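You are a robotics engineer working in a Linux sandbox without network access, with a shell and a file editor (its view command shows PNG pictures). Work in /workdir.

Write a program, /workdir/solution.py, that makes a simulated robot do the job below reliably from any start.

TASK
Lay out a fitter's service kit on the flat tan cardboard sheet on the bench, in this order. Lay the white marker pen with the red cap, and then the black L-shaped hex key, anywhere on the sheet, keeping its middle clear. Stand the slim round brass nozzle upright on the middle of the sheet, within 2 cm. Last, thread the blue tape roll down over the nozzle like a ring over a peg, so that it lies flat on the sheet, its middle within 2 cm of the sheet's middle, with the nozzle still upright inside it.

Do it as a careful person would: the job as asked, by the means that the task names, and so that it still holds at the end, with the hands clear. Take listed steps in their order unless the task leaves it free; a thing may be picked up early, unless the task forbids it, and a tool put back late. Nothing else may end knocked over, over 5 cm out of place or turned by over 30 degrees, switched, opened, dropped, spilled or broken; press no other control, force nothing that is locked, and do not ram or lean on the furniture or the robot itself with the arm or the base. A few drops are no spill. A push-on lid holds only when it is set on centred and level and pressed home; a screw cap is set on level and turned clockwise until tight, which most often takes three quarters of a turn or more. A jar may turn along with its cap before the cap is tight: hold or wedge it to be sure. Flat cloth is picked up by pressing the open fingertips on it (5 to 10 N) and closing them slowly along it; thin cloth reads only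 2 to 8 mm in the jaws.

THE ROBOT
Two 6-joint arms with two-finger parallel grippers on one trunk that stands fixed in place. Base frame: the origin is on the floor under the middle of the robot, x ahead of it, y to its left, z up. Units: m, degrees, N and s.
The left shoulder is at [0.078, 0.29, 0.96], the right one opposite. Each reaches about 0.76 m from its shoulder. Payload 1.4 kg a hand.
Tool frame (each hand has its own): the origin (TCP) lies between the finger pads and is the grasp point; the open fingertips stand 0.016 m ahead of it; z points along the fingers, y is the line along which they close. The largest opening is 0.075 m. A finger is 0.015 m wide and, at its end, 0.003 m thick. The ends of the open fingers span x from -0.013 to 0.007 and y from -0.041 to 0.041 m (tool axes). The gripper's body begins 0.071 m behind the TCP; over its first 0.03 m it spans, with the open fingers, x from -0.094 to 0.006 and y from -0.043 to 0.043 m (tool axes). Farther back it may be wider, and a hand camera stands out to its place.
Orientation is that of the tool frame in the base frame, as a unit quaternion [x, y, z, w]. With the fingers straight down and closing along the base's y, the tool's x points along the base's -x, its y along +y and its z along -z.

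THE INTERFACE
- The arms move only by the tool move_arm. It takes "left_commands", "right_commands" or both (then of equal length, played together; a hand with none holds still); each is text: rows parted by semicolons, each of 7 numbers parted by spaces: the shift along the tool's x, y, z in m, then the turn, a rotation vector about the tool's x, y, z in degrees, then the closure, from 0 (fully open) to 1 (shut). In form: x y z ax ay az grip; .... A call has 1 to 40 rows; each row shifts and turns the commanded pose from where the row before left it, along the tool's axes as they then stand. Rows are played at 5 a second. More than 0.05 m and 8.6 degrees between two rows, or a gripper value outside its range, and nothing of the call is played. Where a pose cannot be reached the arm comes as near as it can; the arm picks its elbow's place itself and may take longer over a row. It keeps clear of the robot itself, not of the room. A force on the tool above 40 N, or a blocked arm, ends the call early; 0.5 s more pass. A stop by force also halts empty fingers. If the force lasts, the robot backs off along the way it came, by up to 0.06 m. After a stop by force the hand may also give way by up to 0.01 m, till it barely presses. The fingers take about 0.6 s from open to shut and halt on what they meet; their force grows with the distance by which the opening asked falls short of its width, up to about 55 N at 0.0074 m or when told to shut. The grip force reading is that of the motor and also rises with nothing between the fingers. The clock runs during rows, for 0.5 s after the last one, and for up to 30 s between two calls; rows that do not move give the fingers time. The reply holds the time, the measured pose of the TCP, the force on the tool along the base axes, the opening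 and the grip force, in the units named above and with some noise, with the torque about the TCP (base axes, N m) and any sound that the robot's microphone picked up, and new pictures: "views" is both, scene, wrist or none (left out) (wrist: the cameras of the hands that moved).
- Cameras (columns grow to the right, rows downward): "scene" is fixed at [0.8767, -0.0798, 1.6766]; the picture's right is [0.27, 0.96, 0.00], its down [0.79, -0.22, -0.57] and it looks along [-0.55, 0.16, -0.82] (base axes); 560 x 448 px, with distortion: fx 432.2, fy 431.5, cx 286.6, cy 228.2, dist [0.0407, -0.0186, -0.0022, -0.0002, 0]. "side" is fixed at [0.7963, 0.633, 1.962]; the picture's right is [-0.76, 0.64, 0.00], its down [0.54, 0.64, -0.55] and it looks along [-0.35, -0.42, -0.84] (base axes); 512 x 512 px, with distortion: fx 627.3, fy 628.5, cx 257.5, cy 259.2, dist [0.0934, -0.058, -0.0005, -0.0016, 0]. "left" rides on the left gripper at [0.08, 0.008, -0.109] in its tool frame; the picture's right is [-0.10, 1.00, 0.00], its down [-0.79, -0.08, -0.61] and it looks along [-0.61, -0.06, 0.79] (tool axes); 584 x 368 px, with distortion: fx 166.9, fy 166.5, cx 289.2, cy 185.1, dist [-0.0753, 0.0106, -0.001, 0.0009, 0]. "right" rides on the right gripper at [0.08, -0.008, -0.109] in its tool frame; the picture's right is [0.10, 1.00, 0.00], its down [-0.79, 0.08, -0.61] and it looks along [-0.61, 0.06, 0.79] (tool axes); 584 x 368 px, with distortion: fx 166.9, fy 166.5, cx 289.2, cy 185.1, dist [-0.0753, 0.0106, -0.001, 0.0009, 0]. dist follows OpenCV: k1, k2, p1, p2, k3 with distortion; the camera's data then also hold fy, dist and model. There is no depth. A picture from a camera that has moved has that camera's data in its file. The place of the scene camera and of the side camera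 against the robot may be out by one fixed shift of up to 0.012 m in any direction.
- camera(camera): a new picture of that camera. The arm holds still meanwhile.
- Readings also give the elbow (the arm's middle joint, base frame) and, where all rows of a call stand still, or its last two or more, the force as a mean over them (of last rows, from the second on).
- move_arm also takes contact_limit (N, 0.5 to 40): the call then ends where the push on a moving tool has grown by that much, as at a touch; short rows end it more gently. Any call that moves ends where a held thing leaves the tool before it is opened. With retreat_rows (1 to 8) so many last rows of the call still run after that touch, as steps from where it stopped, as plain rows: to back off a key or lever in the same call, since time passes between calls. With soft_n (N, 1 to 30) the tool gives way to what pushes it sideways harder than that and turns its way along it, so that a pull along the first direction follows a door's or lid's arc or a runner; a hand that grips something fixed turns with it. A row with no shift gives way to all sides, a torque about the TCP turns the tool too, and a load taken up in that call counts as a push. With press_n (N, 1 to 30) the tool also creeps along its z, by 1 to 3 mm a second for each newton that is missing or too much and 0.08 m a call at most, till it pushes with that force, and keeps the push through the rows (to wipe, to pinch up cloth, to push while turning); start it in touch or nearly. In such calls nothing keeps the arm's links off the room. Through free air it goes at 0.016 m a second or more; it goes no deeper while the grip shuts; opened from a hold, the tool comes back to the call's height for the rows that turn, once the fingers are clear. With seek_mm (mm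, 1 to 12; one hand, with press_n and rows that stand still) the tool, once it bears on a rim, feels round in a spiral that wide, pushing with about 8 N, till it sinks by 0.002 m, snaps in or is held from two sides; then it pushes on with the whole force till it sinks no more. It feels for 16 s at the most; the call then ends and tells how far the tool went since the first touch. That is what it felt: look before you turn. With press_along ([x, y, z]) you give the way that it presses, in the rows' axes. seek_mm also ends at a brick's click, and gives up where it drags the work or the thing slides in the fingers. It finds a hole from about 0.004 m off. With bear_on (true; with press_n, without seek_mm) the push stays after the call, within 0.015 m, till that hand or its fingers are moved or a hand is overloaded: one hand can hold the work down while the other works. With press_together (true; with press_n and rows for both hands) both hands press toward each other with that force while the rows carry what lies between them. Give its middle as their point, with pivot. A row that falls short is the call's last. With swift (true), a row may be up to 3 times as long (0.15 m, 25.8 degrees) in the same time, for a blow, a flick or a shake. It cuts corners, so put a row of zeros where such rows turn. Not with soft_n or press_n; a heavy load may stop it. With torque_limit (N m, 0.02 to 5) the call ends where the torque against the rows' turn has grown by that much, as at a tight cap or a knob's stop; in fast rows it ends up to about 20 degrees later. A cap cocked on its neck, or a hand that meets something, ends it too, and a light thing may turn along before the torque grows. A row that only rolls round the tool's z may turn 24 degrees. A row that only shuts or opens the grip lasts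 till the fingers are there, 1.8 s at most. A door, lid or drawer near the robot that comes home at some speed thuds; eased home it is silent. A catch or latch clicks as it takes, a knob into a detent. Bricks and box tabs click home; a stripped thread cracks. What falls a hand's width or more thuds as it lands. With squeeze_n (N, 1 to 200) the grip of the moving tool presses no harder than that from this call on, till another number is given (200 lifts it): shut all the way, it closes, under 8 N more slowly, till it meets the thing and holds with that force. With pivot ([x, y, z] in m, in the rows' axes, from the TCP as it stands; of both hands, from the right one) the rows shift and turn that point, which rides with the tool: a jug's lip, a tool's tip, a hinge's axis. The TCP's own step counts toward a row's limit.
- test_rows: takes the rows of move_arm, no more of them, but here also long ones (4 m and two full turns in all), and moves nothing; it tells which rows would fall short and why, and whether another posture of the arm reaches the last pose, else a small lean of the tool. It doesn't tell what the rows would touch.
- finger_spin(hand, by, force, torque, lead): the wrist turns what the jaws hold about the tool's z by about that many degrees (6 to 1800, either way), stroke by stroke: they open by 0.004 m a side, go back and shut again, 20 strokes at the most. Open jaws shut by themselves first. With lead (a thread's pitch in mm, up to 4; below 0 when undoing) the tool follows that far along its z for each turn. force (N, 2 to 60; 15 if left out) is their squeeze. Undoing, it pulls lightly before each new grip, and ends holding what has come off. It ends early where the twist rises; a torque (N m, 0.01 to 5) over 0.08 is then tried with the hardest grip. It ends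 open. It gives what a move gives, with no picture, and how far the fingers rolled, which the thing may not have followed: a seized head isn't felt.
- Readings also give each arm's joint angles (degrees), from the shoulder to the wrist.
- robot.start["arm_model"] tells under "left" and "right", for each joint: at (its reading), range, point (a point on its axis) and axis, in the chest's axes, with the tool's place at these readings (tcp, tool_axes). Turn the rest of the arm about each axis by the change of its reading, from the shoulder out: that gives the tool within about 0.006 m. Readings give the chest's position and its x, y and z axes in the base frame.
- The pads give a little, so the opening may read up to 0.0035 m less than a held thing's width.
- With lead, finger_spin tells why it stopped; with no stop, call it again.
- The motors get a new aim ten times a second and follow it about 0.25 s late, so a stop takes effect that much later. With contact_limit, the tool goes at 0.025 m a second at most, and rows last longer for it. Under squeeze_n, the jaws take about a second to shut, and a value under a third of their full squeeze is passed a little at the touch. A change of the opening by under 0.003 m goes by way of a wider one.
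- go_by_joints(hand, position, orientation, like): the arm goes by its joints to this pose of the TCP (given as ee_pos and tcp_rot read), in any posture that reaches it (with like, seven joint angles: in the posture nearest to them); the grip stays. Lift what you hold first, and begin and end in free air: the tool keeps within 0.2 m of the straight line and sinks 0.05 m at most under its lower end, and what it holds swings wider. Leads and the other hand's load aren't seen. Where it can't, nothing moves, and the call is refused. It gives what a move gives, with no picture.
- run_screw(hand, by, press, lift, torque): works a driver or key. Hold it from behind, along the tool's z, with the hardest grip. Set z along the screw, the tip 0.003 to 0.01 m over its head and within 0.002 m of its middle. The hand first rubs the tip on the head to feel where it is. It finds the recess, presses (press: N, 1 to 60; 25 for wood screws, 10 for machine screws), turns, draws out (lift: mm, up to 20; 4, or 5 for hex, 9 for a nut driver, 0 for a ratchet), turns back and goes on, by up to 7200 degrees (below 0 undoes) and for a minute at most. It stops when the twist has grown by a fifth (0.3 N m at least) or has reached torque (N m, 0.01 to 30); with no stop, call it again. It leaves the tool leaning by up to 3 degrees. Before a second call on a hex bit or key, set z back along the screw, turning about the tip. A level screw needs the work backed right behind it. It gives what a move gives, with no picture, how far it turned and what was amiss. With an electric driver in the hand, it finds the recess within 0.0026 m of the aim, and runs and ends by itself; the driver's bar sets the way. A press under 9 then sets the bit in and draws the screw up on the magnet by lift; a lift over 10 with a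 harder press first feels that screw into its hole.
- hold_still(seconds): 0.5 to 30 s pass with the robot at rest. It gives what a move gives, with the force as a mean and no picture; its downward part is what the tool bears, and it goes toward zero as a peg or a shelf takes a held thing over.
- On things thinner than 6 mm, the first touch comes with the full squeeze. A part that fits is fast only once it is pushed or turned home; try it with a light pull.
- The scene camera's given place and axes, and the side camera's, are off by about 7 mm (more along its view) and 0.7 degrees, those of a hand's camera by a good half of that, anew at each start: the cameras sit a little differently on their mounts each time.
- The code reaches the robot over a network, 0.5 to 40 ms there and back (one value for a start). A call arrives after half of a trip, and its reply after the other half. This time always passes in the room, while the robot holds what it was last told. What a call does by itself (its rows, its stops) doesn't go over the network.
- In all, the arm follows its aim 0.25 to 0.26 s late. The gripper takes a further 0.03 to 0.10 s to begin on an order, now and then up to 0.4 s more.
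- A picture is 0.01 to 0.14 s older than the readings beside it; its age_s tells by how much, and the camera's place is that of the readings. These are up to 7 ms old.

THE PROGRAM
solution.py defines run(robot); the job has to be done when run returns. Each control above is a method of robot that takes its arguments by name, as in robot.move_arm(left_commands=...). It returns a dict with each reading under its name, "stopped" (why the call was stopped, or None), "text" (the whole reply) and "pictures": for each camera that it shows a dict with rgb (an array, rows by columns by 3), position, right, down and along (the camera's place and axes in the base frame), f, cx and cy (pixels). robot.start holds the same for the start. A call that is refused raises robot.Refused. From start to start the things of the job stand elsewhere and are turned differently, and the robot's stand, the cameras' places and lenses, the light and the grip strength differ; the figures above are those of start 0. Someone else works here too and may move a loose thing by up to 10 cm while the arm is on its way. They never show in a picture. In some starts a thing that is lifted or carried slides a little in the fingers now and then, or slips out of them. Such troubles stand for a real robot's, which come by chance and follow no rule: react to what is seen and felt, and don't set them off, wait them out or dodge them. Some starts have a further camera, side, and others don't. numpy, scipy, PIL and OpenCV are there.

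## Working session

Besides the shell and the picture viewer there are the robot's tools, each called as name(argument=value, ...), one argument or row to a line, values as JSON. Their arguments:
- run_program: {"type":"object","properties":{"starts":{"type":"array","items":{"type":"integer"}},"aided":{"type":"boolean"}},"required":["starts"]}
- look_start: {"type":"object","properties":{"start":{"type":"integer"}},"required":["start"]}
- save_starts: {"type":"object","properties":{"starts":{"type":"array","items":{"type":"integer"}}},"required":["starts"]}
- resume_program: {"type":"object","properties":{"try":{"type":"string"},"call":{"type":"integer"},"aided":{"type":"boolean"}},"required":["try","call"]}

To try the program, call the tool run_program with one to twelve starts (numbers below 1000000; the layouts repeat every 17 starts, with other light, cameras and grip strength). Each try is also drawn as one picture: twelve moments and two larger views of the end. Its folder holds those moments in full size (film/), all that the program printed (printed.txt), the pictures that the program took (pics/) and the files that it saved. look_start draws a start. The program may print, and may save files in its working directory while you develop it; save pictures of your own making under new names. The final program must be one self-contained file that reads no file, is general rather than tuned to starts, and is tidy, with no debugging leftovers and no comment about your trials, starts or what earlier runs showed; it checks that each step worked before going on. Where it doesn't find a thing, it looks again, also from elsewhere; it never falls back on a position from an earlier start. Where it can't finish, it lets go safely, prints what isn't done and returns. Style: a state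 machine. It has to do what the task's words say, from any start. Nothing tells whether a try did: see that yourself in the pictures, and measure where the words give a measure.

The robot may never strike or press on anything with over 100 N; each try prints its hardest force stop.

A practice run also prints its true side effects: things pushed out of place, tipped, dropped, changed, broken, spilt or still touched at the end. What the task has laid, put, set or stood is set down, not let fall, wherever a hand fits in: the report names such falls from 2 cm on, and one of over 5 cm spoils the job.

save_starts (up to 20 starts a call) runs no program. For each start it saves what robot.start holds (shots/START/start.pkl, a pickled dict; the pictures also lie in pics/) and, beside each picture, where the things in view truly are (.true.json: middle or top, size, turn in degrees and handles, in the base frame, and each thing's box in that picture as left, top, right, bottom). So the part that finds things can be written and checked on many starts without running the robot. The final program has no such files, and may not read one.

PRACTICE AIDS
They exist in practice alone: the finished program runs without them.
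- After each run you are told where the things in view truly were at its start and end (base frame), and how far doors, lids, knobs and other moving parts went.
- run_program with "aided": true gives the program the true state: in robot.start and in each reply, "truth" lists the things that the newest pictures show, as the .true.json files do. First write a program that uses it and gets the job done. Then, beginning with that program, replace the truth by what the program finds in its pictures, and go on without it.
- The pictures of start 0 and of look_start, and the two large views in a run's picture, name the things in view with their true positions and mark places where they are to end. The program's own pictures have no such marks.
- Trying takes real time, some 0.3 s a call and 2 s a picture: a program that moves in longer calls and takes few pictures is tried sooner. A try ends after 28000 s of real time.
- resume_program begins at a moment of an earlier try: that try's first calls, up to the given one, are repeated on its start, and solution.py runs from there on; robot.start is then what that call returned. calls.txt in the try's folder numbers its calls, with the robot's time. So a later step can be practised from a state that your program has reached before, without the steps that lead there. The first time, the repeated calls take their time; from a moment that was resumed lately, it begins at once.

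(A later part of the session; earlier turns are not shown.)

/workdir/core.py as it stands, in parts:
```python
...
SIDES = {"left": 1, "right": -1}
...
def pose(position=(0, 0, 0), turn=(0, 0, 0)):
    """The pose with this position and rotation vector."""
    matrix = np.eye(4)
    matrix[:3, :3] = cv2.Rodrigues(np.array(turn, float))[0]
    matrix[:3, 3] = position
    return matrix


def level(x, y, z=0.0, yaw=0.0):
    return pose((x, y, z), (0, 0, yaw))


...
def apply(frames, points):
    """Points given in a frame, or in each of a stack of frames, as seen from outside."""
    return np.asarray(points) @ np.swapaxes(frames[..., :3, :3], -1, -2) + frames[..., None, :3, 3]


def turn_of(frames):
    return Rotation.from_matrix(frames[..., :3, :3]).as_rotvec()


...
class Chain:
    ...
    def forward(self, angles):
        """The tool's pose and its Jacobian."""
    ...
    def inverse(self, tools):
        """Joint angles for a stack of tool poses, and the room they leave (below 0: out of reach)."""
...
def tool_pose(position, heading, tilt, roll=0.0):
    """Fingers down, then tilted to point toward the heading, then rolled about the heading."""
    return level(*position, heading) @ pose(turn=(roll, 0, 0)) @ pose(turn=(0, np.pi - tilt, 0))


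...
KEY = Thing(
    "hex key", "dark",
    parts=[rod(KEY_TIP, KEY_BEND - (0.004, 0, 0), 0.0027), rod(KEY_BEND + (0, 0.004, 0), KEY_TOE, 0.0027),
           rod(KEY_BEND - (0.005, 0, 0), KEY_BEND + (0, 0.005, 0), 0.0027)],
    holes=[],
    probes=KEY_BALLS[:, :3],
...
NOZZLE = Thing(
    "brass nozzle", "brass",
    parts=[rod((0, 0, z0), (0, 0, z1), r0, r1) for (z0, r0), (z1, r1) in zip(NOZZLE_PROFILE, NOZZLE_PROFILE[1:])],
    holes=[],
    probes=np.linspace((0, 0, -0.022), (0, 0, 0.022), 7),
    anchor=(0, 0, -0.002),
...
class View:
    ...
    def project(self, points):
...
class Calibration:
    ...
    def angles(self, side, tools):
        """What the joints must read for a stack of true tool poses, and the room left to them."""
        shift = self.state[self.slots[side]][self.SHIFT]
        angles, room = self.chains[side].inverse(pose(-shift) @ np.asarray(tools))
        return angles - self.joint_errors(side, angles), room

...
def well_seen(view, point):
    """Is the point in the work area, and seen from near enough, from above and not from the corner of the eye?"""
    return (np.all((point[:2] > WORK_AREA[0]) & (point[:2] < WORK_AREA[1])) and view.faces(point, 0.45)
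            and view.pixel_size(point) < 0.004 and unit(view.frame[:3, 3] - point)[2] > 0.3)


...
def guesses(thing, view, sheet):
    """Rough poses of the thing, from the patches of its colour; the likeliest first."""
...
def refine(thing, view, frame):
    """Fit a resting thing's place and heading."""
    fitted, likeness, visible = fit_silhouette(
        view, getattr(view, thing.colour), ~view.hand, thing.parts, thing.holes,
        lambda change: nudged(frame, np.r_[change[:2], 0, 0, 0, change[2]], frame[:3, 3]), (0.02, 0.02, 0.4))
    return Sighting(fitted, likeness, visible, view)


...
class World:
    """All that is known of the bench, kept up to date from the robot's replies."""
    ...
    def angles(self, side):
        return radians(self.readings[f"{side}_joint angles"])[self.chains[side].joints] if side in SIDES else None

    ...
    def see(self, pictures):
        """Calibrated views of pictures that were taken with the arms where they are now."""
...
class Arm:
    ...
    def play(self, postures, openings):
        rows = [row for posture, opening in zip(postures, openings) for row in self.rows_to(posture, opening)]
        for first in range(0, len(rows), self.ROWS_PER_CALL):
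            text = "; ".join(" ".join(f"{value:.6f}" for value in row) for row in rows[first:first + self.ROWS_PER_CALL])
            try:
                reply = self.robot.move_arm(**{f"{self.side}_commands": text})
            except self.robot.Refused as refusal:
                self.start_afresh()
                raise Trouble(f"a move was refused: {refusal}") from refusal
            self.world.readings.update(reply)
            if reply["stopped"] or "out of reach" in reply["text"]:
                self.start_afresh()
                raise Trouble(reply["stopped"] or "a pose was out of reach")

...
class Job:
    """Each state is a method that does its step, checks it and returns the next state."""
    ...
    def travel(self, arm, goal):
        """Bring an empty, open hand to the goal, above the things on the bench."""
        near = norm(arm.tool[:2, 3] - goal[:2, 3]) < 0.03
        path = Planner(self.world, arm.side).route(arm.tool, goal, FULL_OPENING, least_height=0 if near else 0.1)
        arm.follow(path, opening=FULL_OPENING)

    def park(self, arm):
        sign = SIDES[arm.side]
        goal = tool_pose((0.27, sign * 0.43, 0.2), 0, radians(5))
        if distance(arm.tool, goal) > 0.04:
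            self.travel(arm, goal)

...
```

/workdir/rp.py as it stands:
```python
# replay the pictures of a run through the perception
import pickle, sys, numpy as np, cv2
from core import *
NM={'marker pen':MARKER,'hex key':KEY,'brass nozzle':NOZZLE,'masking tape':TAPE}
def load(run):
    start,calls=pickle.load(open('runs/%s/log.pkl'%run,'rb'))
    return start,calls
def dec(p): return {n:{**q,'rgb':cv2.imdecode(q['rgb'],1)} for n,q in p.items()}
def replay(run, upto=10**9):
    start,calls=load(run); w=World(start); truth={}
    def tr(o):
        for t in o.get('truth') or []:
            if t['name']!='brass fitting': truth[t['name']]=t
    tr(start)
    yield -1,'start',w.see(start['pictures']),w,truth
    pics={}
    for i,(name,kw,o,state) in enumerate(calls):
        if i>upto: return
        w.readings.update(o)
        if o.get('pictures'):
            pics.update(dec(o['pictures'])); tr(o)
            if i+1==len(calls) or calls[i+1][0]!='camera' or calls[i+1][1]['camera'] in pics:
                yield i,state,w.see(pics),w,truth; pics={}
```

```bash
cd /workdir; echo == 14; grep -E " tap " runs/007_start14/log.txt | cut -c1-190 | head -8;  grep -E "TROUB" runs/007_start14/log.txt | cut -c1-190; echo == 15; tail -22 runs/007_start15/log.txt | cut -c1-220 | head -14; echo == 12; grep " tap " runs/007_start12/log.txt | head -3 | cut -c1-200; echo == 9; grep -E "release|carry" runs/007_start9/log.txt | head -7 | cut -c1-190; python - <<'E'
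from rp import *
s,c=load('007_start12')
for n,kw,o,st in c:
    if 'out of reach' in o['text']: print(o['text'][:700]); break
s,c=load('007_start10'); print(s['text'][:600])
E
```

```text
== 14
#115 147s cpu1.1 plan tap l target(447.1 266.9 20.9 h11 t30 r0) open 0.034 -> APPROACH
#119 150s cpu1.1 approach tap l at(463.3 221.8 12.5 y-6 t0) sheet(459.9 -85.9 3.0 y21 t0) TRUE ([0.465, 0.221, 0.772], 4.0, 0, None) -> GRASP
#125 158s cpu0.1 grasp tap l tool(449.0 265.5 20.7 h11 t30 r-0) off[ 0.9 -1.2 -0.2] gap 17.5 held(463.3 221.8 12.5 y11 t0) -> LIFT
#127 160s cpu0.1 lift tap l tool(446.6 265.8 39.8 h11 t30 r0) off[-1.5 -0.9 18.8] gap 17.5 held(460.8 222.1 31.4 y11 t0) TRUE ([0.464, 0.221, 0.773], 2.0, 0, None) -> CARRY
#128 162s cpu0.1 carry tap l tool(445.7 83.2 66.2 h11 t30 r-1) off[  3.  122.7  42.4] gap 0.0 held(459.9 39.4 58.4 y11 t1) TRUE ([0.464, 0.221, 0.773], 2.0, 0, None) -> TROUBLE stopped in ro
#130 165s cpu0.0 recover tap l  -> CHOOSE
#130 165s cpu0.0 plan tap l target(442.7 -39.4 23.7 h11 t30 r-0) open 0.034 -> SEARCH
#135 168s cpu1.5 search tap l sheet(459.6 -86.1 3.0 y21 t0)mar(408.8 31.4 12.0 y37 t0) hex(498.0 -186.8 5.5 y-174 t0) bra(457.0 -88.6 28.0 y-12 t0) tap(448.3 156.2 12.5 y-3 t0) -> CHOOSE
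#128 162s cpu0.1 carry tap l tool(445.7 83.2 66.2 h11 t30 r-1) off[  3.  122.7  42.4] gap 0.0 held(459.9 39.4 58.4 y11 t1) TRUE ([0.464, 0.221, 0.773], 2.0, 0, None) -> TROUBLE stopped in ro
== 15
#185 207s cpu0.0 plan hex r target(644.9 -358.8 15.9 h-0 t30 r0) open 0.022 -> SEARCH
#189 207s cpu1.1 search hex r sheet(492.7 -106.5 3.0 y2 t0)mar(487.4 1.2 12.0 y16 t0) bra(495.1 -99.3 28.0 y-0 t0) tap(487.8 -111.4 15.5 y4 t0) hex(635.9 -325.7 2.5 y-88 t0) -> CHOOSE
#189 207s cpu0.2 plan hex r target(646.0 -358.9 15.9 h2 t30 r0) open 0.022 -> APPROACH
#189 207s cpu0.1 approach hex r at(635.9 -325.7 2.5 y-88 t0) sheet(492.7 -106.5 3.0 y2 t0) TRUE ([0.512, -0.225, 0.765], -179.0, 0, None) -> TROUBLE the arm finds no way there
#191 210s cpu0.0 recover hex r  -> CHOOSE
#191 210s cpu0.0 plan hex r target(646.0 -358.9 15.9 h2 t30 r0) open 0.022 -> SEARCH
#195 210s cpu1.2 search hex r sheet(492.9 -106.5 3.0 y2 t0)mar(487.5 1.3 12.0 y16 t0) bra(495.1 -99.3 28.0 y-0 t0) tap(487.7 -111.4 15.5 y6 t0) hex(635.9 -327.4 2.5 y-91 t0) -> CHOOSE
#195 210s cpu0.2 plan hex r target(642.9 -361.0 15.6 h-1 t35 r-0) open 0.022 -> APPROACH
#199 216s cpu1.0 approach hex r  TRUE ([0.512, -0.225, 0.765], -179.0, 0, None) -> SEARCH
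#204 221s cpu1.3 search hex r sheet(492.7 -106.3 3.0 y2 t0)mar(487.3 1.4 12.0 y16 t0) bra(494.9 -99.2 28.0 y0 t0) tap(487.7 -111.3 15.5 y4 t0) hex(636.6 -324.7 2.5 y-91 t0) -> CHOOSE
#204 221s cpu0.2 plan hex r target(644.7 -358.4 15.9 h-1 t30 r0) open 0.022 -> APPROACH
#204 221s cpu0.1 approach hex r at(636.6 -324.7 2.5 y-91 t0) sheet(492.7 -106.3 3.0 y2 t0) TRUE ([0.512, -0.225, 0.765], -179.0, 0, None) -> TROUBLE the arm finds no way there
#206 225s cpu0.0 recover hex r  -> CHOOSE
#206 225s cpu0.0 plan hex r target(644.7 -358.4 15.9 h-1 t30 r0) open 0.022 -> SEARCH
== 12
#121 143s cpu1.5 plan tap r target(319.2 213.1 20.1 h12 t40 r0) open 0.034 -> APPROACH
#125 148s cpu1.3 approach tap r at(335.5 171.5 12.5 y-10 t0) sheet(421.0 -51.3 3.0 y-0 t0) TRUE ([0.334, 0.171, 0.772], 92.0, 0, None) -> GRASP
#126 151s cpu0.0 grasp tap r tool(318.6 216.4 74.3 h12 t40 r0) off[-0.3  0.4 54.2] gap 34.1 held(335.3 171.9 66.4 y12 t0) -> TROUBLE a pose was out of reach
== 9
#46 60s cpu1.0 carry mar l tool(494.2 98.4 40.3 h-29 t20 r-1) off[-1.4  1.5 19.7] gap 15.7 held(500.2 98.5 31.7 y151 t0) TRUE ([0.497, 0.101, 0.789], 151.0, 54, None) -> SET_DOWN
#61 76s cpu0.9 release mar l at(501.2 95.5 12.0 y150 t0) sheet(476.3 -8.5 3.0 y-14 t0) TRUE ([0.499, 0.101, 0.771], 151.0, 36, None) -> CHOOSE
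#82 106s cpu0.7 carry hex r tool(446.0 -111.2 33.6 h-29 t10 r-1) off[-2.6 -1.7 13.7] gap 5.3 held(447.2 -115.7 19.2 y151 t0) TRUE ([0.453, -0.132, 0.779], 150.0, 0, None) -> SET_DOWN
#95 120s cpu1.0 release hex r at(449.8 -115.3 5.5 y152 t0) sheet(478.0 -5.1 3.0 y-14 t0) TRUE ([0.455, -0.13, 0.765], 152.0, 0, None) -> CHOOSE
#113 138s cpu1.6 carry bra r tool(443.4 10.8 33.3 h-10 t28 r-1) off[-4.2 -2.5 10.4] gap 21.2 held(453.0 9.1 38.2 y-9 t1) TRUE ([0.455, 0.009, 0.795], -137.0, 1, None) -> SET_DOWN
#129 156s cpu1.1 release bra r at(460.7 12.1 28.0 y-21 t0) sheet(457.3 11.3 3.0 y-19 t0) TRUE ([0.461, 0.013, 0.788], -138.0, 0, None) -> CHOOSE
#161 187s cpu3.8 carry tap l tool(453.5 60.9 39.2 h-10 t34 r0) off[-4.4 -2.9 15.3] gap 17.1 held(452.4 14.6 30.4 y-9 t1) TRUE ([0.448, 0.018, 0.792], -88.0, 1, None) -> TROUBLE the place for
time_s: 151.3
left_ee_pos: [0.2691, 0.4351, 0.9546]
left_tcp_rot: [-0.003, 0.999, -0.014, 0.052]
left_contact_force: [-1.2, -1.0, 0.8]
left_wrist_torque: [0.05, 0.0, -0.01]
left_finger_gap: 0.0747
left_finger_force: 0.1
left_joint angles: [-30.7, -0.6, 0.0, 110.2, 66.0, 85.6, -30.2]
left_elbow: [0.0732, 0.3075, 1.2254]
right_ee_pos: [0.3127, 0.2262, 0.8414]
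right_tcp_rot: [-0.108, 0.931, 0.056, 0.345]
right_contact_force: [-0.9, -3.9, 0.4]
right_wrist_torque: [-0.02, -0.02, -0.01]
right_finger_gap: 0.0341
right_finger_force: 0.1
right_joint angles: [70.3, 60.9, 0.0, 48.8, 43.6, 122.3, 49.2]
right_elbow: [0.1465, -0.0643, 1.0874]
right hand out of reach, approached as far as the arm can: row 
time_s: 0.0
left_ee_pos: [0.2914, 0.413, 0.9635]
left_tcp_rot: [-0.001, 1.0, 0.005, -0.003]
left_contact_force: [0.4, 1.3, 0.2]
left_wrist_torque: [0.02, -0.01, 0.03]
left_finger_gap: 0.0747
left_finger_force: 0.1
left_joint angles: [-22.0, 5.8, 0.0, 102.3, 72.1, 90.7, -21.8]
left_elbow: [0.1016, 0.3177, 1.2206]
right_ee_pos: [0.3129, -0.2404, 1.0192]
right_tcp_rot: [0.001, 1.0, 0.004, 0.003]
right_contact_force: [0.2, -0.7, -0.2]
right_wrist_torque: [0.03, -0.05, 0.03]
right_finger_gap: 0.0749
right_finger_force: 0.0
right_joint angles: [11.1, 7.0, 0.0, 88.2, 84.5, 89.6, 11.2]
right_elbow: [0
```

```bash
cd /workdir; cat > ev.py <<'E'
# true in-hand motion and true moves of things, from aided logs
import sys,glob,os
from rp import *
def tool(o,side): return pose(o[side+'_ee_pos'],Rotation.from_quat(o[side+'_tcp_rot']).as_rotvec())
def ev(run):
    s,c=load(run); r=dict(s); last={t['name']:t for t in s.get('truth',[])}; out=[]; ref={}
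    for i,(n,kw,o,st) in enumerate(c):
        r.update(o)
        if n=='move_arm': side='left' if 'left_commands' in kw else 'right'
        if o['stopped']: out.append('#%d STOP %s'%(i,o['stopped'][8:60]))
        if not o.get('pictures'): continue
        for t in o.get('truth') or []:
            nm=t['name']
            if 'size' not in t or nm=='brass fitting': continue
            T=tool(r,side); p=apply(inv(T),[t['centre']])[0]
            held=nm in NM and NM[nm].name in st and r[side+'_finger_force']>10 and r[side+'_finger_gap']>0.002
            if held:
                if nm in ref:
                    d=p-ref[nm][0]
                    if norm(d)>0.004 or (nm!='marker pen' and abs(t['tilt']-ref[nm][1])>3): out.append('#%d slide %s %s tilt %d'%(i,nm[:6],(d*1000).round(),t['tilt']))
                ref[nm]=(p,t['tilt'])
            else:
                if nm in ref: del ref[nm]
                elif nm in last:
                    d=np.subtract(t['centre'],last[nm]['centre'])
                    if norm(d)>0.006: out.append('#%d %s moved %s %s yaw%+d t%d'%(i,st[:12],nm[:6],(d*1000).round(),t['yaw']-last[nm]['yaw'],t['tilt']))
            last[nm]=t
    print(run,'; '.join(out))
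for pat in sys.argv[1:]:
    for d in sorted(glob.glob('runs/'+pat)): ev(os.path.basename(d))
E
python ev.py '00[567]*'; python - <<'E'
from rp import *
s,c=load('007_start12')
for n,kw,o,st in c:
    if 'out of reach' in o['text']: print(o['text'][640:1000]); break
E
```

```text
005_start0 #49 release:mark moved corrug [ 5. -7.  0.] yaw+0 t0; #70 slide hex ke [-1. -3.  3.] tilt 1; #83 release:hex  moved marker [-2.  9.  1.] yaw+0 t36; #83 release:hex  moved corrug [1. 7. 0.] yaw+0 t0; #98 slide brass  [-0. -3.  4.] tilt 1
006_start1 #34 slide marker [-6. 15.  2.] tilt 8; #72 slide hex ke [ 3.  7. -1.] tilt 0; #100 slide brass  [ 7. -2. -1.] tilt 0; #130 slide maskin [-6. -1. -1.] tilt 2
006_start2 #35 slide marker [-0. -6.  2.] tilt 15; #69 slide hex ke [ 1. -6.  1.] tilt 0; #98 slide brass  [-2. -5.  3.] tilt 0; #112 release:bras moved marker [ 2.  7. -1.] yaw+0 t36; #127 slide maskin [ 3. -4.  4.] tilt 1
006_start3 #85 release:hex  moved marker [0. 6. 1.] yaw+0 t18; #128 slide maskin [-1.  4. -4.] tilt 2
006_start4 #34 slide marker [-3.  6.  4.] tilt 7; #74 slide hex ke [11. -9.  1.] tilt 6; #102 slide brass  [ -1. -10.   1.] tilt 1; #134 slide maskin [-5. 10.  1.] tilt 1; #138 slide maskin [-1. -5.  1.] tilt 1
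006_start5 #71 carry:hex ke moved hex ke [ 67. 232.  21.] yaw+33 t1; #85 release:hex  moved hex ke [  0.   3. -19.] yaw+0 t0; #99 slide brass  [-0. -5.  1.] tilt 0
006_start6 #49 slide marker [ 3. -9.  2.] tilt 10; #110 slide brass  [-4. -6.  2.] tilt 1; #140 slide maskin [-5. -5.  3.] tilt 1
006_start7 #35 slide marker [ 3. -5. -0.] tilt 11; #101 carry:brass  moved marker [-4. 12. -1.] yaw+0 t36; #101 carry:brass  moved corrug [-3. 10.  0.] yaw+0 t0; #101 carry:brass  moved hex ke [-1.  6.  0.] yaw-1 t0; #101 slide brass  [5. 2. 2.] tilt 3; #133 slide maskin [-6. -3.  5.] tilt 0
006_start8 #33 slide marker [10. 17. -2.] tilt 0; #68 slide hex ke [ 0. -4.  2.] tilt 1; #82 release:hex  moved marker [-2. -9. -1.] yaw+0 t54; #98 slide brass  [ -4. -11.   0.] tilt 1; #128 slide maskin [-1.  3. -4.] tilt 1
007_start10 
007_start11 #33 slide marker [ 1. -4.  1.] tilt 3; #125 slide maskin [ 5. -3.  2.] tilt 1
007_start12 #52 approach:hex moved hex ke [-23.  43.   0.] yaw-13 t0; #54 approach:hex moved hex ke [-4.  7.  0.] yaw+0 t0; #76 slide hex ke [-2. -7.  1.] tilt 5; #104 slide brass  [-7. -7.  3.] tilt 1
007_start13 #33 slide marker [-8. -3.  4.] tilt 36; #81 release:hex  moved marker [ 5. 19. -2.] yaw+0 t54; #95 slide brass  [ 3. -7.  2.] tilt 1; #126 slide maskin [ 3. -6.  3.] tilt 1
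007_start14 #35 slide marker [ 5. -5.  2.] tilt 26; #84 release:hex  moved marker [-4.  5.  0.] yaw+0 t108; #127 STOP in row 10 (left hand): the held thing left the tool;; #147 slide maskin [ 1. -3.  3.] tilt 1
007_start15 #34 slide marker [1. 8. 2.] tilt 1; #68 grasp:hex ke moved hex ke [-54. -77.   0.] yaw-1 t0; #123 slide brass  [-2. -5.  2.] tilt 1
007_start16 #17 approach:mar moved marker [ 0. 61.  0.] yaw-2 t77; #40 slide marker [ 2. 10.  1.] tilt 54; #132 slide maskin [7. 2. 2.] tilt 1
007_start9 #18 approach:mar moved marker [51. 24. -1.] yaw-7 t54; #43 slide marker [ 4.  3. -2.] tilt 54; #79 carry:hex ke moved hex ke [-11. 237.  16.] yaw+53 t0; #92 release:hex  moved hex ke [  2.   2. -14.] yaw+2 t0; #106 carry:brass  moved marker [-11.  13.   0.] yaw-6 t36; #106 carry:brass  moved corrug [-22.  16.   0.] yaw-5 t0; #106 carry:brass  moved hex ke [-31.  17.   0.] yaw-6 t0; #106 slide brass  [-2. -8.  3.] tilt 1; #154 slide maskin [ 2. -4. -1.] tilt 1; #226 slide maskin [ 2. -3.  0.] tilt 1; #230 slide maskin [-3.  4.  0.] tilt 1; #234 slide maskin [ 2. -4. -1.] tilt 1; #294 slide maskin [-2.  3.  1.] tilt 5; #318 slide maskin [-2.  2.  2.] tilt 9
ht hand out of reach, approached as far as the arm can: row 3 (row 3: the arm would meet the robot's body; short by 0.004 m and 0.0 degrees)
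right joints allow a turn about the tool's z of: [70.0, -170.0]
chest position: [-0.0001, -0.0001, 0.96]
chest axes: [[1.0, 0.0, 0.0], [0.0, 1.0, 0.0], [0.0, 0.0, 1.0]]
```

```bash
cd /workdir; cat > t_trk.py <<'E'
import glob,os
from rp import *
np.set_printoptions(precision=2,suppress=True,linewidth=170)
def data(run):
    s,c=load(run); w=World(s); out={k:[] for k in SIDES}
    cmd={k:w.chains[k].forward(w.angles(k))[0] for k in SIDES}
    for i,(n,kw,o,st) in enumerate(c):
        if n!='move_arm': continue
        side='left' if 'left_commands' in kw else 'right'; ch=w.chains[side]
        q0=w.angles(side); w.readings.update(o); q=w.angles(side); Ts=[]
        for row in kw[side+'_commands'].split(';'):
            r=np.array(row.split(),float); cmd[side]=cmd[side]@pose(r[:3],radians(r[3:6])); Ts.append(cmd[side])
        if o['stopped'] or 'out of reach' in o['text']: cmd[side]=ch.forward(q)[0]; continue
        qc=ch.inverse(np.array(Ts))[0]
        out[side].append(dict(i=i,st=st,q0=q0,q=q,qc=qc,J=ch.forward(q)[1],z=ch.forward(q)[0][2,3]))
    return out
if __name__=='__main__':
  for run in ['006_start1','006_start2','006_start4','006_start7','007_start9','007_start13','007_start16']:
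    D=data(run)
    for side in SIDES:
        d=[x for x in D[side] if not x['st'].startswith(('grasp','set_down')) and len(x['qc'])>3]
        res=[]
        for j in range(6):
            e=[x for x in d if abs(x['q'][j]-x['q0'][j])>radians(1) and abs(x['qc'][-1,j]-x['qc'][-3,j])>radians(.1) and np.sign(x['qc'][-1,j]-x['qc'][-3,j])==np.sign(x['q'][j]-x['q0'][j])]
            y=np.degrees([x['qc'][-1,j]-x['q'][j] for x in e]); s=np.array([np.sign(x['q'][j]-x['q0'][j]) for x in e]); g=np.array([x['J'][2,j] for x in e])
            A=np.c_[np.ones(len(y)),s]; p=np.linalg.lstsq(A,y,rcond=None)[0]
            res.append('%5.2f %4.2f (%.2f)'%(p[0],p[1],(y-A@p).std()))
        print(run[4:],side[0],' | '.join(res))
E
python t_trk.py
```

```text
start1 l  0.02 0.24 (0.18) | -0.03 0.73 (0.17) | -0.06 0.43 (0.17) |  0.13 0.19 (0.17) |  0.01 0.29 (0.17) |  0.06 0.25 (0.14)
start1 r  0.02 0.14 (0.10) |  0.12 0.80 (0.26) | -0.29 0.40 (0.30) | -0.10 0.42 (0.40) | -0.06 0.37 (0.16) |  0.06 0.29 (0.18)
start2 l  0.01 0.17 (0.12) | -0.08 0.89 (0.34) |  0.08 0.59 (0.47) |  0.00 0.10 (0.23) | -0.10 0.41 (0.10) |  0.06 0.30 (0.21)
start2 r  0.01 0.26 (0.09) |  0.15 0.81 (0.51) | -0.16 0.62 (0.48) |  0.05 0.25 (0.34) |  0.06 0.39 (0.17) | -0.05 0.38 (0.15)
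start4 l -0.03 0.17 (0.07) | -0.08 0.71 (0.25) | -0.01 0.36 (0.47) | -0.02 0.26 (0.30) |  0.04 0.25 (0.08) | -0.05 0.24 (0.18)
start4 r -0.01 0.19 (0.14) | -0.15 0.83 (0.29) | -0.10 0.34 (0.43) | -0.22 0.30 (0.38) |  0.09 0.26 (0.18) |  0.01 0.19 (0.10)
start7 l  0.00 0.18 (0.07) | -0.04 0.82 (0.19) | -0.16 0.40 (0.25) |  0.02 0.25 (0.15) | -0.01 0.34 (0.14) |  0.01 0.34 (0.12)
start7 r  0.00 0.12 (0.06) | -0.15 0.72 (0.34) | -0.09 0.45 (0.20) | -0.17 0.40 (0.28) |  0.09 0.33 (0.13) | -0.09 0.34 (0.15)
start9 l -0.03 0.20 (0.09) | -0.20 0.78 (0.19) | -0.26 0.38 (0.36) | -0.54 0.29 (0.34) |  0.03 0.38 (0.16) |  0.03 0.27 (0.11)
start9 r -0.06 0.19 (0.09) | -0.22 0.75 (0.32) | -0.33 0.17 (0.40) |  0.06 0.29 (0.29) |  0.00 0.33 (0.17) |  0.00 0.31 (0.19)
start13 l  0.06 0.18 (0.11) | -0.13 0.69 (0.27) | -0.34 0.28 (0.35) | -0.02 0.46 (0.24) |  0.04 0.41 (0.15) |  0.11 0.27 (0.17)
start13 r -0.05 0.25 (0.07) | -0.01 0.81 (0.17) | -0.14 0.36 (0.19) | -0.08 0.28 (0.16) | -0.12 0.45 (0.14) | -0.06 0.39 (0.10)
start16 l -0.08 0.17 (0.13) | -0.13 0.86 (0.32) | -0.07 0.31 (0.31) |  0.05 0.00 (0.31) | -0.08 0.39 (0.14) |  0.01 0.32 (0.13)
start16 r  0.03 0.24 (0.10) | -0.15 0.88 (0.17) |  0.07 0.59 (0.21) | -0.03 0.41 (0.30) |  0.11 0.38 (0.22) |  0.10 0.41 (0.18)
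```

```bash
cd /workdir; cat >> rp.py <<'E'
def true_frame(t):
    th=NM[t['name']]; x,y,z=t['centre']; F=level(x,y,z-0.76,radians(t['yaw']))
    if th is KEY:
        if t['tilt']>90: F=F@pose(turn=(np.pi,0,0))
        F=F@level(0.0115,-0.0105)
    return F
def overlay(th,v,F,sz=200,half=None):
    px=v.project(apply(F,np.vstack(th.parts))); c=px.mean(0); h=half or max(20,np.ptp(px,axis=0).max()*0.9); s=sz/2/h
    M=np.array([[s,0,sz/2-s*c[0]],[0,s,sz/2-s*c[1]]])
    a=cv2.warpAffine(v.rgb,M,(sz,sz),flags=cv2.INTER_CUBIC).clip(0,255).astype(np.uint8)
    e=np.dstack([getattr(v,th.colour)*255]*3); e[v.hand]=(0,0,120)
    b=cv2.warpAffine(e.astype(np.float32),M,(sz,sz),flags=cv2.INTER_NEAREST).astype(np.uint8)
    for p in th.parts:
        q=v.project(apply(F,p))*s+M[:,2]; cv2.polylines(b,[cv2.convexHull(q.astype(np.int32))],True,(255,0,0),1)
    return np.vstack([a,b])
E
python - <<'E'
from rp import *
ims=[]
for i,st,vs,w,tr in replay('007_start15',190):
    if i>=186:
        F=true_frame(tr['hex key'])
        for v in vs:
            r=refine(KEY,v,F); print(i,st,v.name,round(r.likeness,2),round(r.visible,2),well_seen(v,F[:3,3]),len(guesses(KEY,v,w.sheet))); ims.append(overlay(KEY,v,r.frame))
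for i,st,vs,w,tr in replay('006_start5',139):
    if i>=132:
        F=true_frame(tr['brass nozzle'])
        for v in vs:
            r=refine(NOZZLE,v,F); print(i,st,v.name,round(r.likeness,2),round(r.visible,2),[(round(x.likeness,2),round(x.visible,2),x.frame[2,2].round()) for x in [refine(NOZZLE,v,g) for g in guesses(NOZZLE,v,w.sheet)]]); 
            if i<136: ims.append(overlay(NOZZLE,v,r.frame))
cv2.imwrite('v/a.png',np.hstack(ims)[...,::-1])
E
```

```text
188 search:hex key scene 0.84 1.0 True 0
188 search:hex key side 0.74 1.0 True 2
188 search:hex key left 0.61 1.0 False 4
188 search:hex key right 0.04 0.01 True 7
134 carry:tape roll scene 0.49 1.0 [(np.float32(0.44), np.float64(1.0), np.float64(1.0)), (np.float32(0.56), np.float64(1.0), np.float64(0.0)), (np.float32(0.84), np.float64(1.0), np.float64(0.0)), (np.float32(0.7), np.float64(1.0), np.float64(1.0)), (np.float32(0.52), np.float64(1.0), np.float64(1.0))]
134 carry:tape roll side 0.62 1.0 [(np.float32(0.68), np.float64(1.0), np.float64(0.0)), (np.float32(0.7), np.float64(1.0), np.float64(0.0)), (np.float32(0.58), np.float64(1.0), np.float64(1.0)), (np.float32(0.58), np.float64(1.0), np.float64(1.0)), (np.float32(0.48), np.float64(1.0), np.float64(1.0)), (np.float32(0.5), np.float64(1.0), np.float64(0.0))]
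134 carry:tape roll left 0.29 1.0 []
138 carry:tape roll scene 0.91 1.0 [(np.float32(0.91), np.float64(1.0), np.float64(1.0)), (np.float32(0.9), np.float64(1.0), np.float64(0.0)), (np.float32(0.58), np.float64(1.0), np.float64(1.0)), (np.float32(0.84), np.float64(1.0), np.float64(0.0)), (np.float32(0.77), np.float64(1.0), np.float64(1.0)), (np.float32(0.57), np.float64(1.0), np.float64(0.0)), (np.float32(0.71), np.float64(1.0), np.float64(0.0))]
138 carry:tape roll side 0.86 1.0 [(np.float32(0.86), np.float64(1.0), np.float64(1.0)), (np.float32(0.84), np.float64(1.0), np.float64(0.0)), (np.float32(0.67), np.float64(1.0), np.float64(0.0)), (np.float32(0.51), np.float64(1.0), np.float64(1.0))]
138 carry:tape roll left 0.82 1.0 [(np.float32(0.82), np.float64(1.0), np.float64(0.0)), (np.float32(0.84), np.float64(1.0), np.float64(1.0)), (np.float32(0.85), np.float64(1.0), np.float64(0.0)), (np.float32(0.76), np.float64(1.0), np.float64(1.0)), (np.float32(0.77), np.float64(1.0), np.float64(0.0)), (np.float32(0.78), np.float64(1.0), np.float64(0.0))]
```

View /workdir/v/a.png

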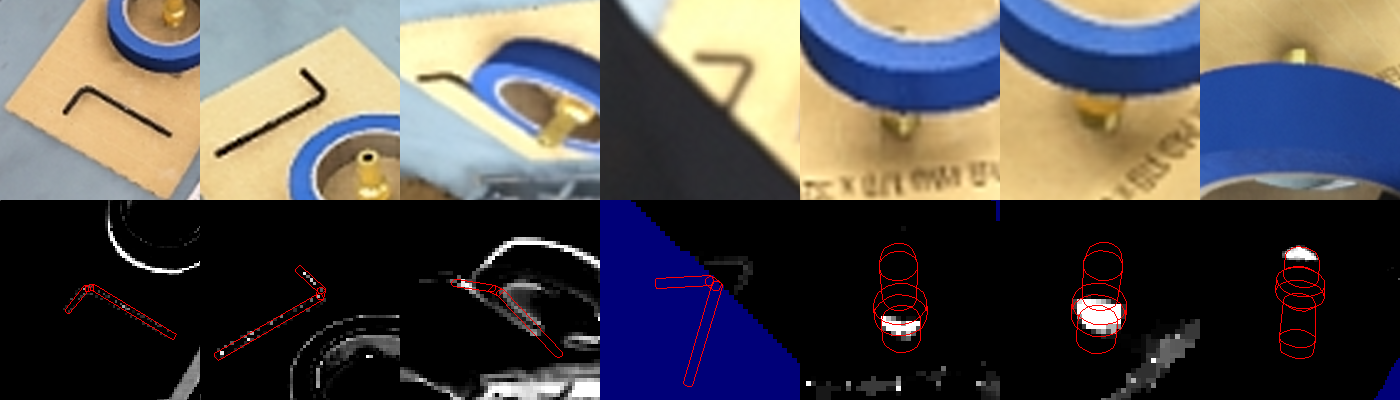

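```bash
cd /workdir; cat core.py > solution.py; cat >> solution.py <<'E'

def run(robot):
    import pickle
    job = Job(robot); w = job.world; w.see(robot.start["pictures"])
    job.park(job.arms["left"])
    arm = job.arms["right"]; ch = arm.chain
    job.travel(arm, tool_pose((0.42, -0.2, 0.12), 0, 0.3))
    rng = np.random.default_rng(0); n = 4000
    P = np.c_[rng.uniform(0.27, 0.52, n), rng.uniform(-0.55, 0.33, n), rng.uniform(0.775, 0.88, n), rng.uniform(-140, 140, n), rng.uniform(-45, 55, n)]
    T = np.array([tool_pose(p[:3], *radians(p[3:])) for p in P]); Q, room = ch.inverse(T)
    out = []
    for p, t, q, r in zip(P, T, Q, room):
        if r < 0.03 or len(out) >= 1300: continue
        s = inv(arm.commanded) @ t
        o = robot.test_rows(right_commands=' '.join('%.5f' % v for v in [*s[:3, 3], *np.degrees(turn_of(s)), 0]))
        out.append((p, q, o['text']))
    pickle.dump((robot.start['arm_model'], out), open('t.pkl', 'wb')); print(len(out))
E
```

```text
(no output)
```

run_program(
  starts=[16],
  aided=true,
)

```text
start 16: the program ran to its end; ended at 21 s after 1301 calls; force stops 0; side effects: none; picture: runs/008_start16/film.png
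truly, at the start (base frame, m): marker pen middle [0.51, 0.274, 0.769], turned 159.0 degrees; corrugated layer pad middle [0.52, -0.1, 0.761], turned 0.0 degrees; hex key middle [0.469, -0.332, 0.762], turned -130.0 degrees; brass nozzle middle [0.629, -0.401, 0.785], turned 86.0 degrees; masking tape middle [0.48, 0.148, 0.772], turned -169.0 degrees
truly, at the end (base frame, m): marker pen middle [0.51, 0.274, 0.769], turned 159.0 degrees; corrugated layer pad middle [0.52, -0.1, 0.761], turned 0.0 degrees; hex key middle [0.469, -0.332, 0.762], turned -130.0 degrees; brass nozzle middle [0.629, -0.401, 0.785], turned 86.0 degrees; masking tape middle [0.48, 0.148, 0.772], turned -169.0 degrees; brass fitting middle [0.709, 0.036, 0.807], turned -139.0 degrees; bench carton front flap middle [0.654, -0.525, 0.84], turned to 258.0 degrees (shut 0.0, open 240.0); brass fitting middle [0.71, 0.072, 0.807], turned -26.0 degrees; brass fitting middle [0.747, 0.036, 0.807], turned 159.0 degrees; checked parts tray middle [0.82, -0.13, 0.793], turned -90.0 degrees; brass fitting middle [0.746, 0.073, 0.807], turned -150.0 degrees; brass fitting middle [0.783, 0.036, 0.807], turned -142.0 degrees
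truly, parts that move: bench carton front flap turns from 0 (shut) to 240 (open) degrees: 258 at the start, 258 to 258 on the way, 258 at the end
1300
```

```bash
cd /workdir; python - <<'E'
import pickle,re,numpy as np,collections
np.set_printoptions(precision=2,suppress=True,linewidth=170)
m,out=pickle.load(open('runs/008_start16/t.pkl','rb'))
print(m['right']['range'],m['left']['range'])
C=collections.defaultdict(list)
for p,q,t in out: C[re.sub(r'[-\d.]+','#',t)[:150]].append((p,np.degrees(q)))
for k,v in C.items():
    P=np.array([a for a,b in v]);Q=np.array([b for a,b in v]); print(len(v),repr(k)); print('  P',P.min(0),P.max(0)); print('  Q',Q.min(0),Q.max(0))
E
```

```text
[[-148.0, 173.0], [-88.0, 118.0], [0.0, 0.0], [2.0, 175.0], [-88.0, 88.0], [2.0, 178.0], [-118.0, 118.0]] [[-148.0, 173.0], [-88.0, 118.0], [0.0, 0.0], [2.0, 175.0], [-88.0, 88.0], [2.0, 178.0], [-118.0, 118.0]]
1287 'every row is in reach'
  P [   0.27   -0.55    0.78 -139.78  -44.74] [  0.52   0.32   0.88 139.65  54.82]
  Q [ -72.24  -29.59   23.76  -47.22   38.24 -115.95] [ 72.09  79.17 171.9   86.18 144.23 116.13]
13 "right hand would fall short: row # (row #: the arm would meet the robot's body; short by # m and # degrees; no clear posture reaches the last pose fro"
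  P [  0.27  -0.49   0.78 -39.46  33.77] [ 0.31  0.25  0.85 37.9  53.87]
  Q [-38.15 -11.96  40.11 -35.79  59.8  -55.93] [ 75.09  72.69 170.68  45.86 143.09  78.27]
```

```bash
cd /workdir; python - <<'E'
from rp import *
m,out=pickle.load(open('runs/008_start16/t.pkl','rb'))
T=np.array([tool_pose(p[:3],*radians(p[3:])) for p,q,t in out]+[tool_pose((0.3127,0.2262,0.84),*radians([12,40]))]); bad=np.array(['short' in t for p,q,t in out]+[True])
for pt in [(-0.044,0,-0.2),(-0.044,0,-0.25),(-0.044,0,-0.3),(0,0,-0.25),(0,0,-0.3)]:
    X=apply(T,[pt])[:,0]
    for zt in (0.85,0.9,0.95):
      for xf in (0.08,0.12):
        d=np.hypot(np.maximum(X[:,0]-xf,0),np.maximum(X[:,2]-zt,0)); print(pt,zt,xf,d[bad].max().round(3),(d[~bad]<=d[bad].max()).sum(),end=' | ')
    print()
X=apply(T,[(-0.044,0,-0.25)])[:,0]; print(X[bad].round(3).tolist()); print((X[~bad,0]<0.2).sum())
E
```

```text
(-0.044, 0, -0.2) 0.85 0.08 0.221 64 | (-0.044, 0, -0.2) 0.85 0.12 0.198 75 | (-0.044, 0, -0.2) 0.9 0.08 0.185 52 | (-0.044, 0, -0.2) 0.9 0.12 0.157 60 | (-0.044, 0, -0.2) 0.95 0.08 0.157 38 | (-0.044, 0, -0.2) 0.95 0.12 0.123 44 | 
(-0.044, 0, -0.25) 0.85 0.08 0.236 66 | (-0.044, 0, -0.25) 0.85 0.12 0.221 87 | (-0.044, 0, -0.25) 0.9 0.08 0.193 55 | (-0.044, 0, -0.25) 0.9 0.12 0.174 66 | (-0.044, 0, -0.25) 0.95 0.08 0.154 40 | (-0.044, 0, -0.25) 0.95 0.12 0.129 54 | 
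(-0.044, 0, -0.3) 0.85 0.08 0.26 82 | (-0.044, 0, -0.3) 0.85 0.12 0.251 105 | (-0.044, 0, -0.3) 0.9 0.08 0.213 66 | (-0.044, 0, -0.3) 0.9 0.12 0.202 90 | (-0.044, 0, -0.3) 0.95 0.08 0.167 55 | (-0.044, 0, -0.3) 0.95 0.12 0.153 69 | 
(0, 0, -0.25) 0.85 0.08 0.197 44 | (0, 0, -0.25) 0.85 0.12 0.185 61 | (0, 0, -0.25) 0.9 0.08 0.152 38 | (0, 0, -0.25) 0.9 0.12 0.136 49 | (0, 0, -0.25) 0.95 0.08 0.111 23 | (0, 0, -0.25) 0.95 0.12 0.089 34 | 
(0, 0, -0.3) 0.85 0.08 0.224 62 | (0, 0, -0.3) 0.85 0.12 0.22 87 | (0, 0, -0.3) 0.9 0.08 0.175 53 | (0, 0, -0.3) 0.9 0.12 0.17 75 | (0, 0, -0.3) 0.95 0.08 0.128 41 | (0, 0, -0.3) 0.95 0.12 0.12 62 | 
[[0.137, 0.227, 0.983], [0.187, -0.4, 1.021], [0.124, -0.046, 1.046], [0.146, -0.184, 0.982], [0.113, -0.136, 1.027], [0.146, -0.079, 1.033], [0.173, -0.027, 1.027], [0.142, 0.119, 1.014], [0.136, 0.188, 1.024], [0.149, -0.234, 1.015], [0.17, -0.385, 1.005], [0.132, 0.111, 1.042], [0.189, -0.11, 1.026], [0.188, 0.2, 1.06]]
38
```

```bash
cd /workdir; python - <<'E'
from rp import *
rows=[]
for run in ['006_start3','007_start16']:
  s,c=load(run); ims={}
  for n,kw,o,st in c:
    if n=='camera' and kw['camera'] in SIDES and st.split(':')[0] in('grasp','carry'):
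        ims.setdefault(st,dec(o['pictures'])[kw['camera']]['rgb'][60:290,175:405])
  rows.append(np.hstack(list(ims.values())))
cv2.imwrite('v/a.png',np.vstack(rows)[...,::-1])
E
```

```text
(no output)
```

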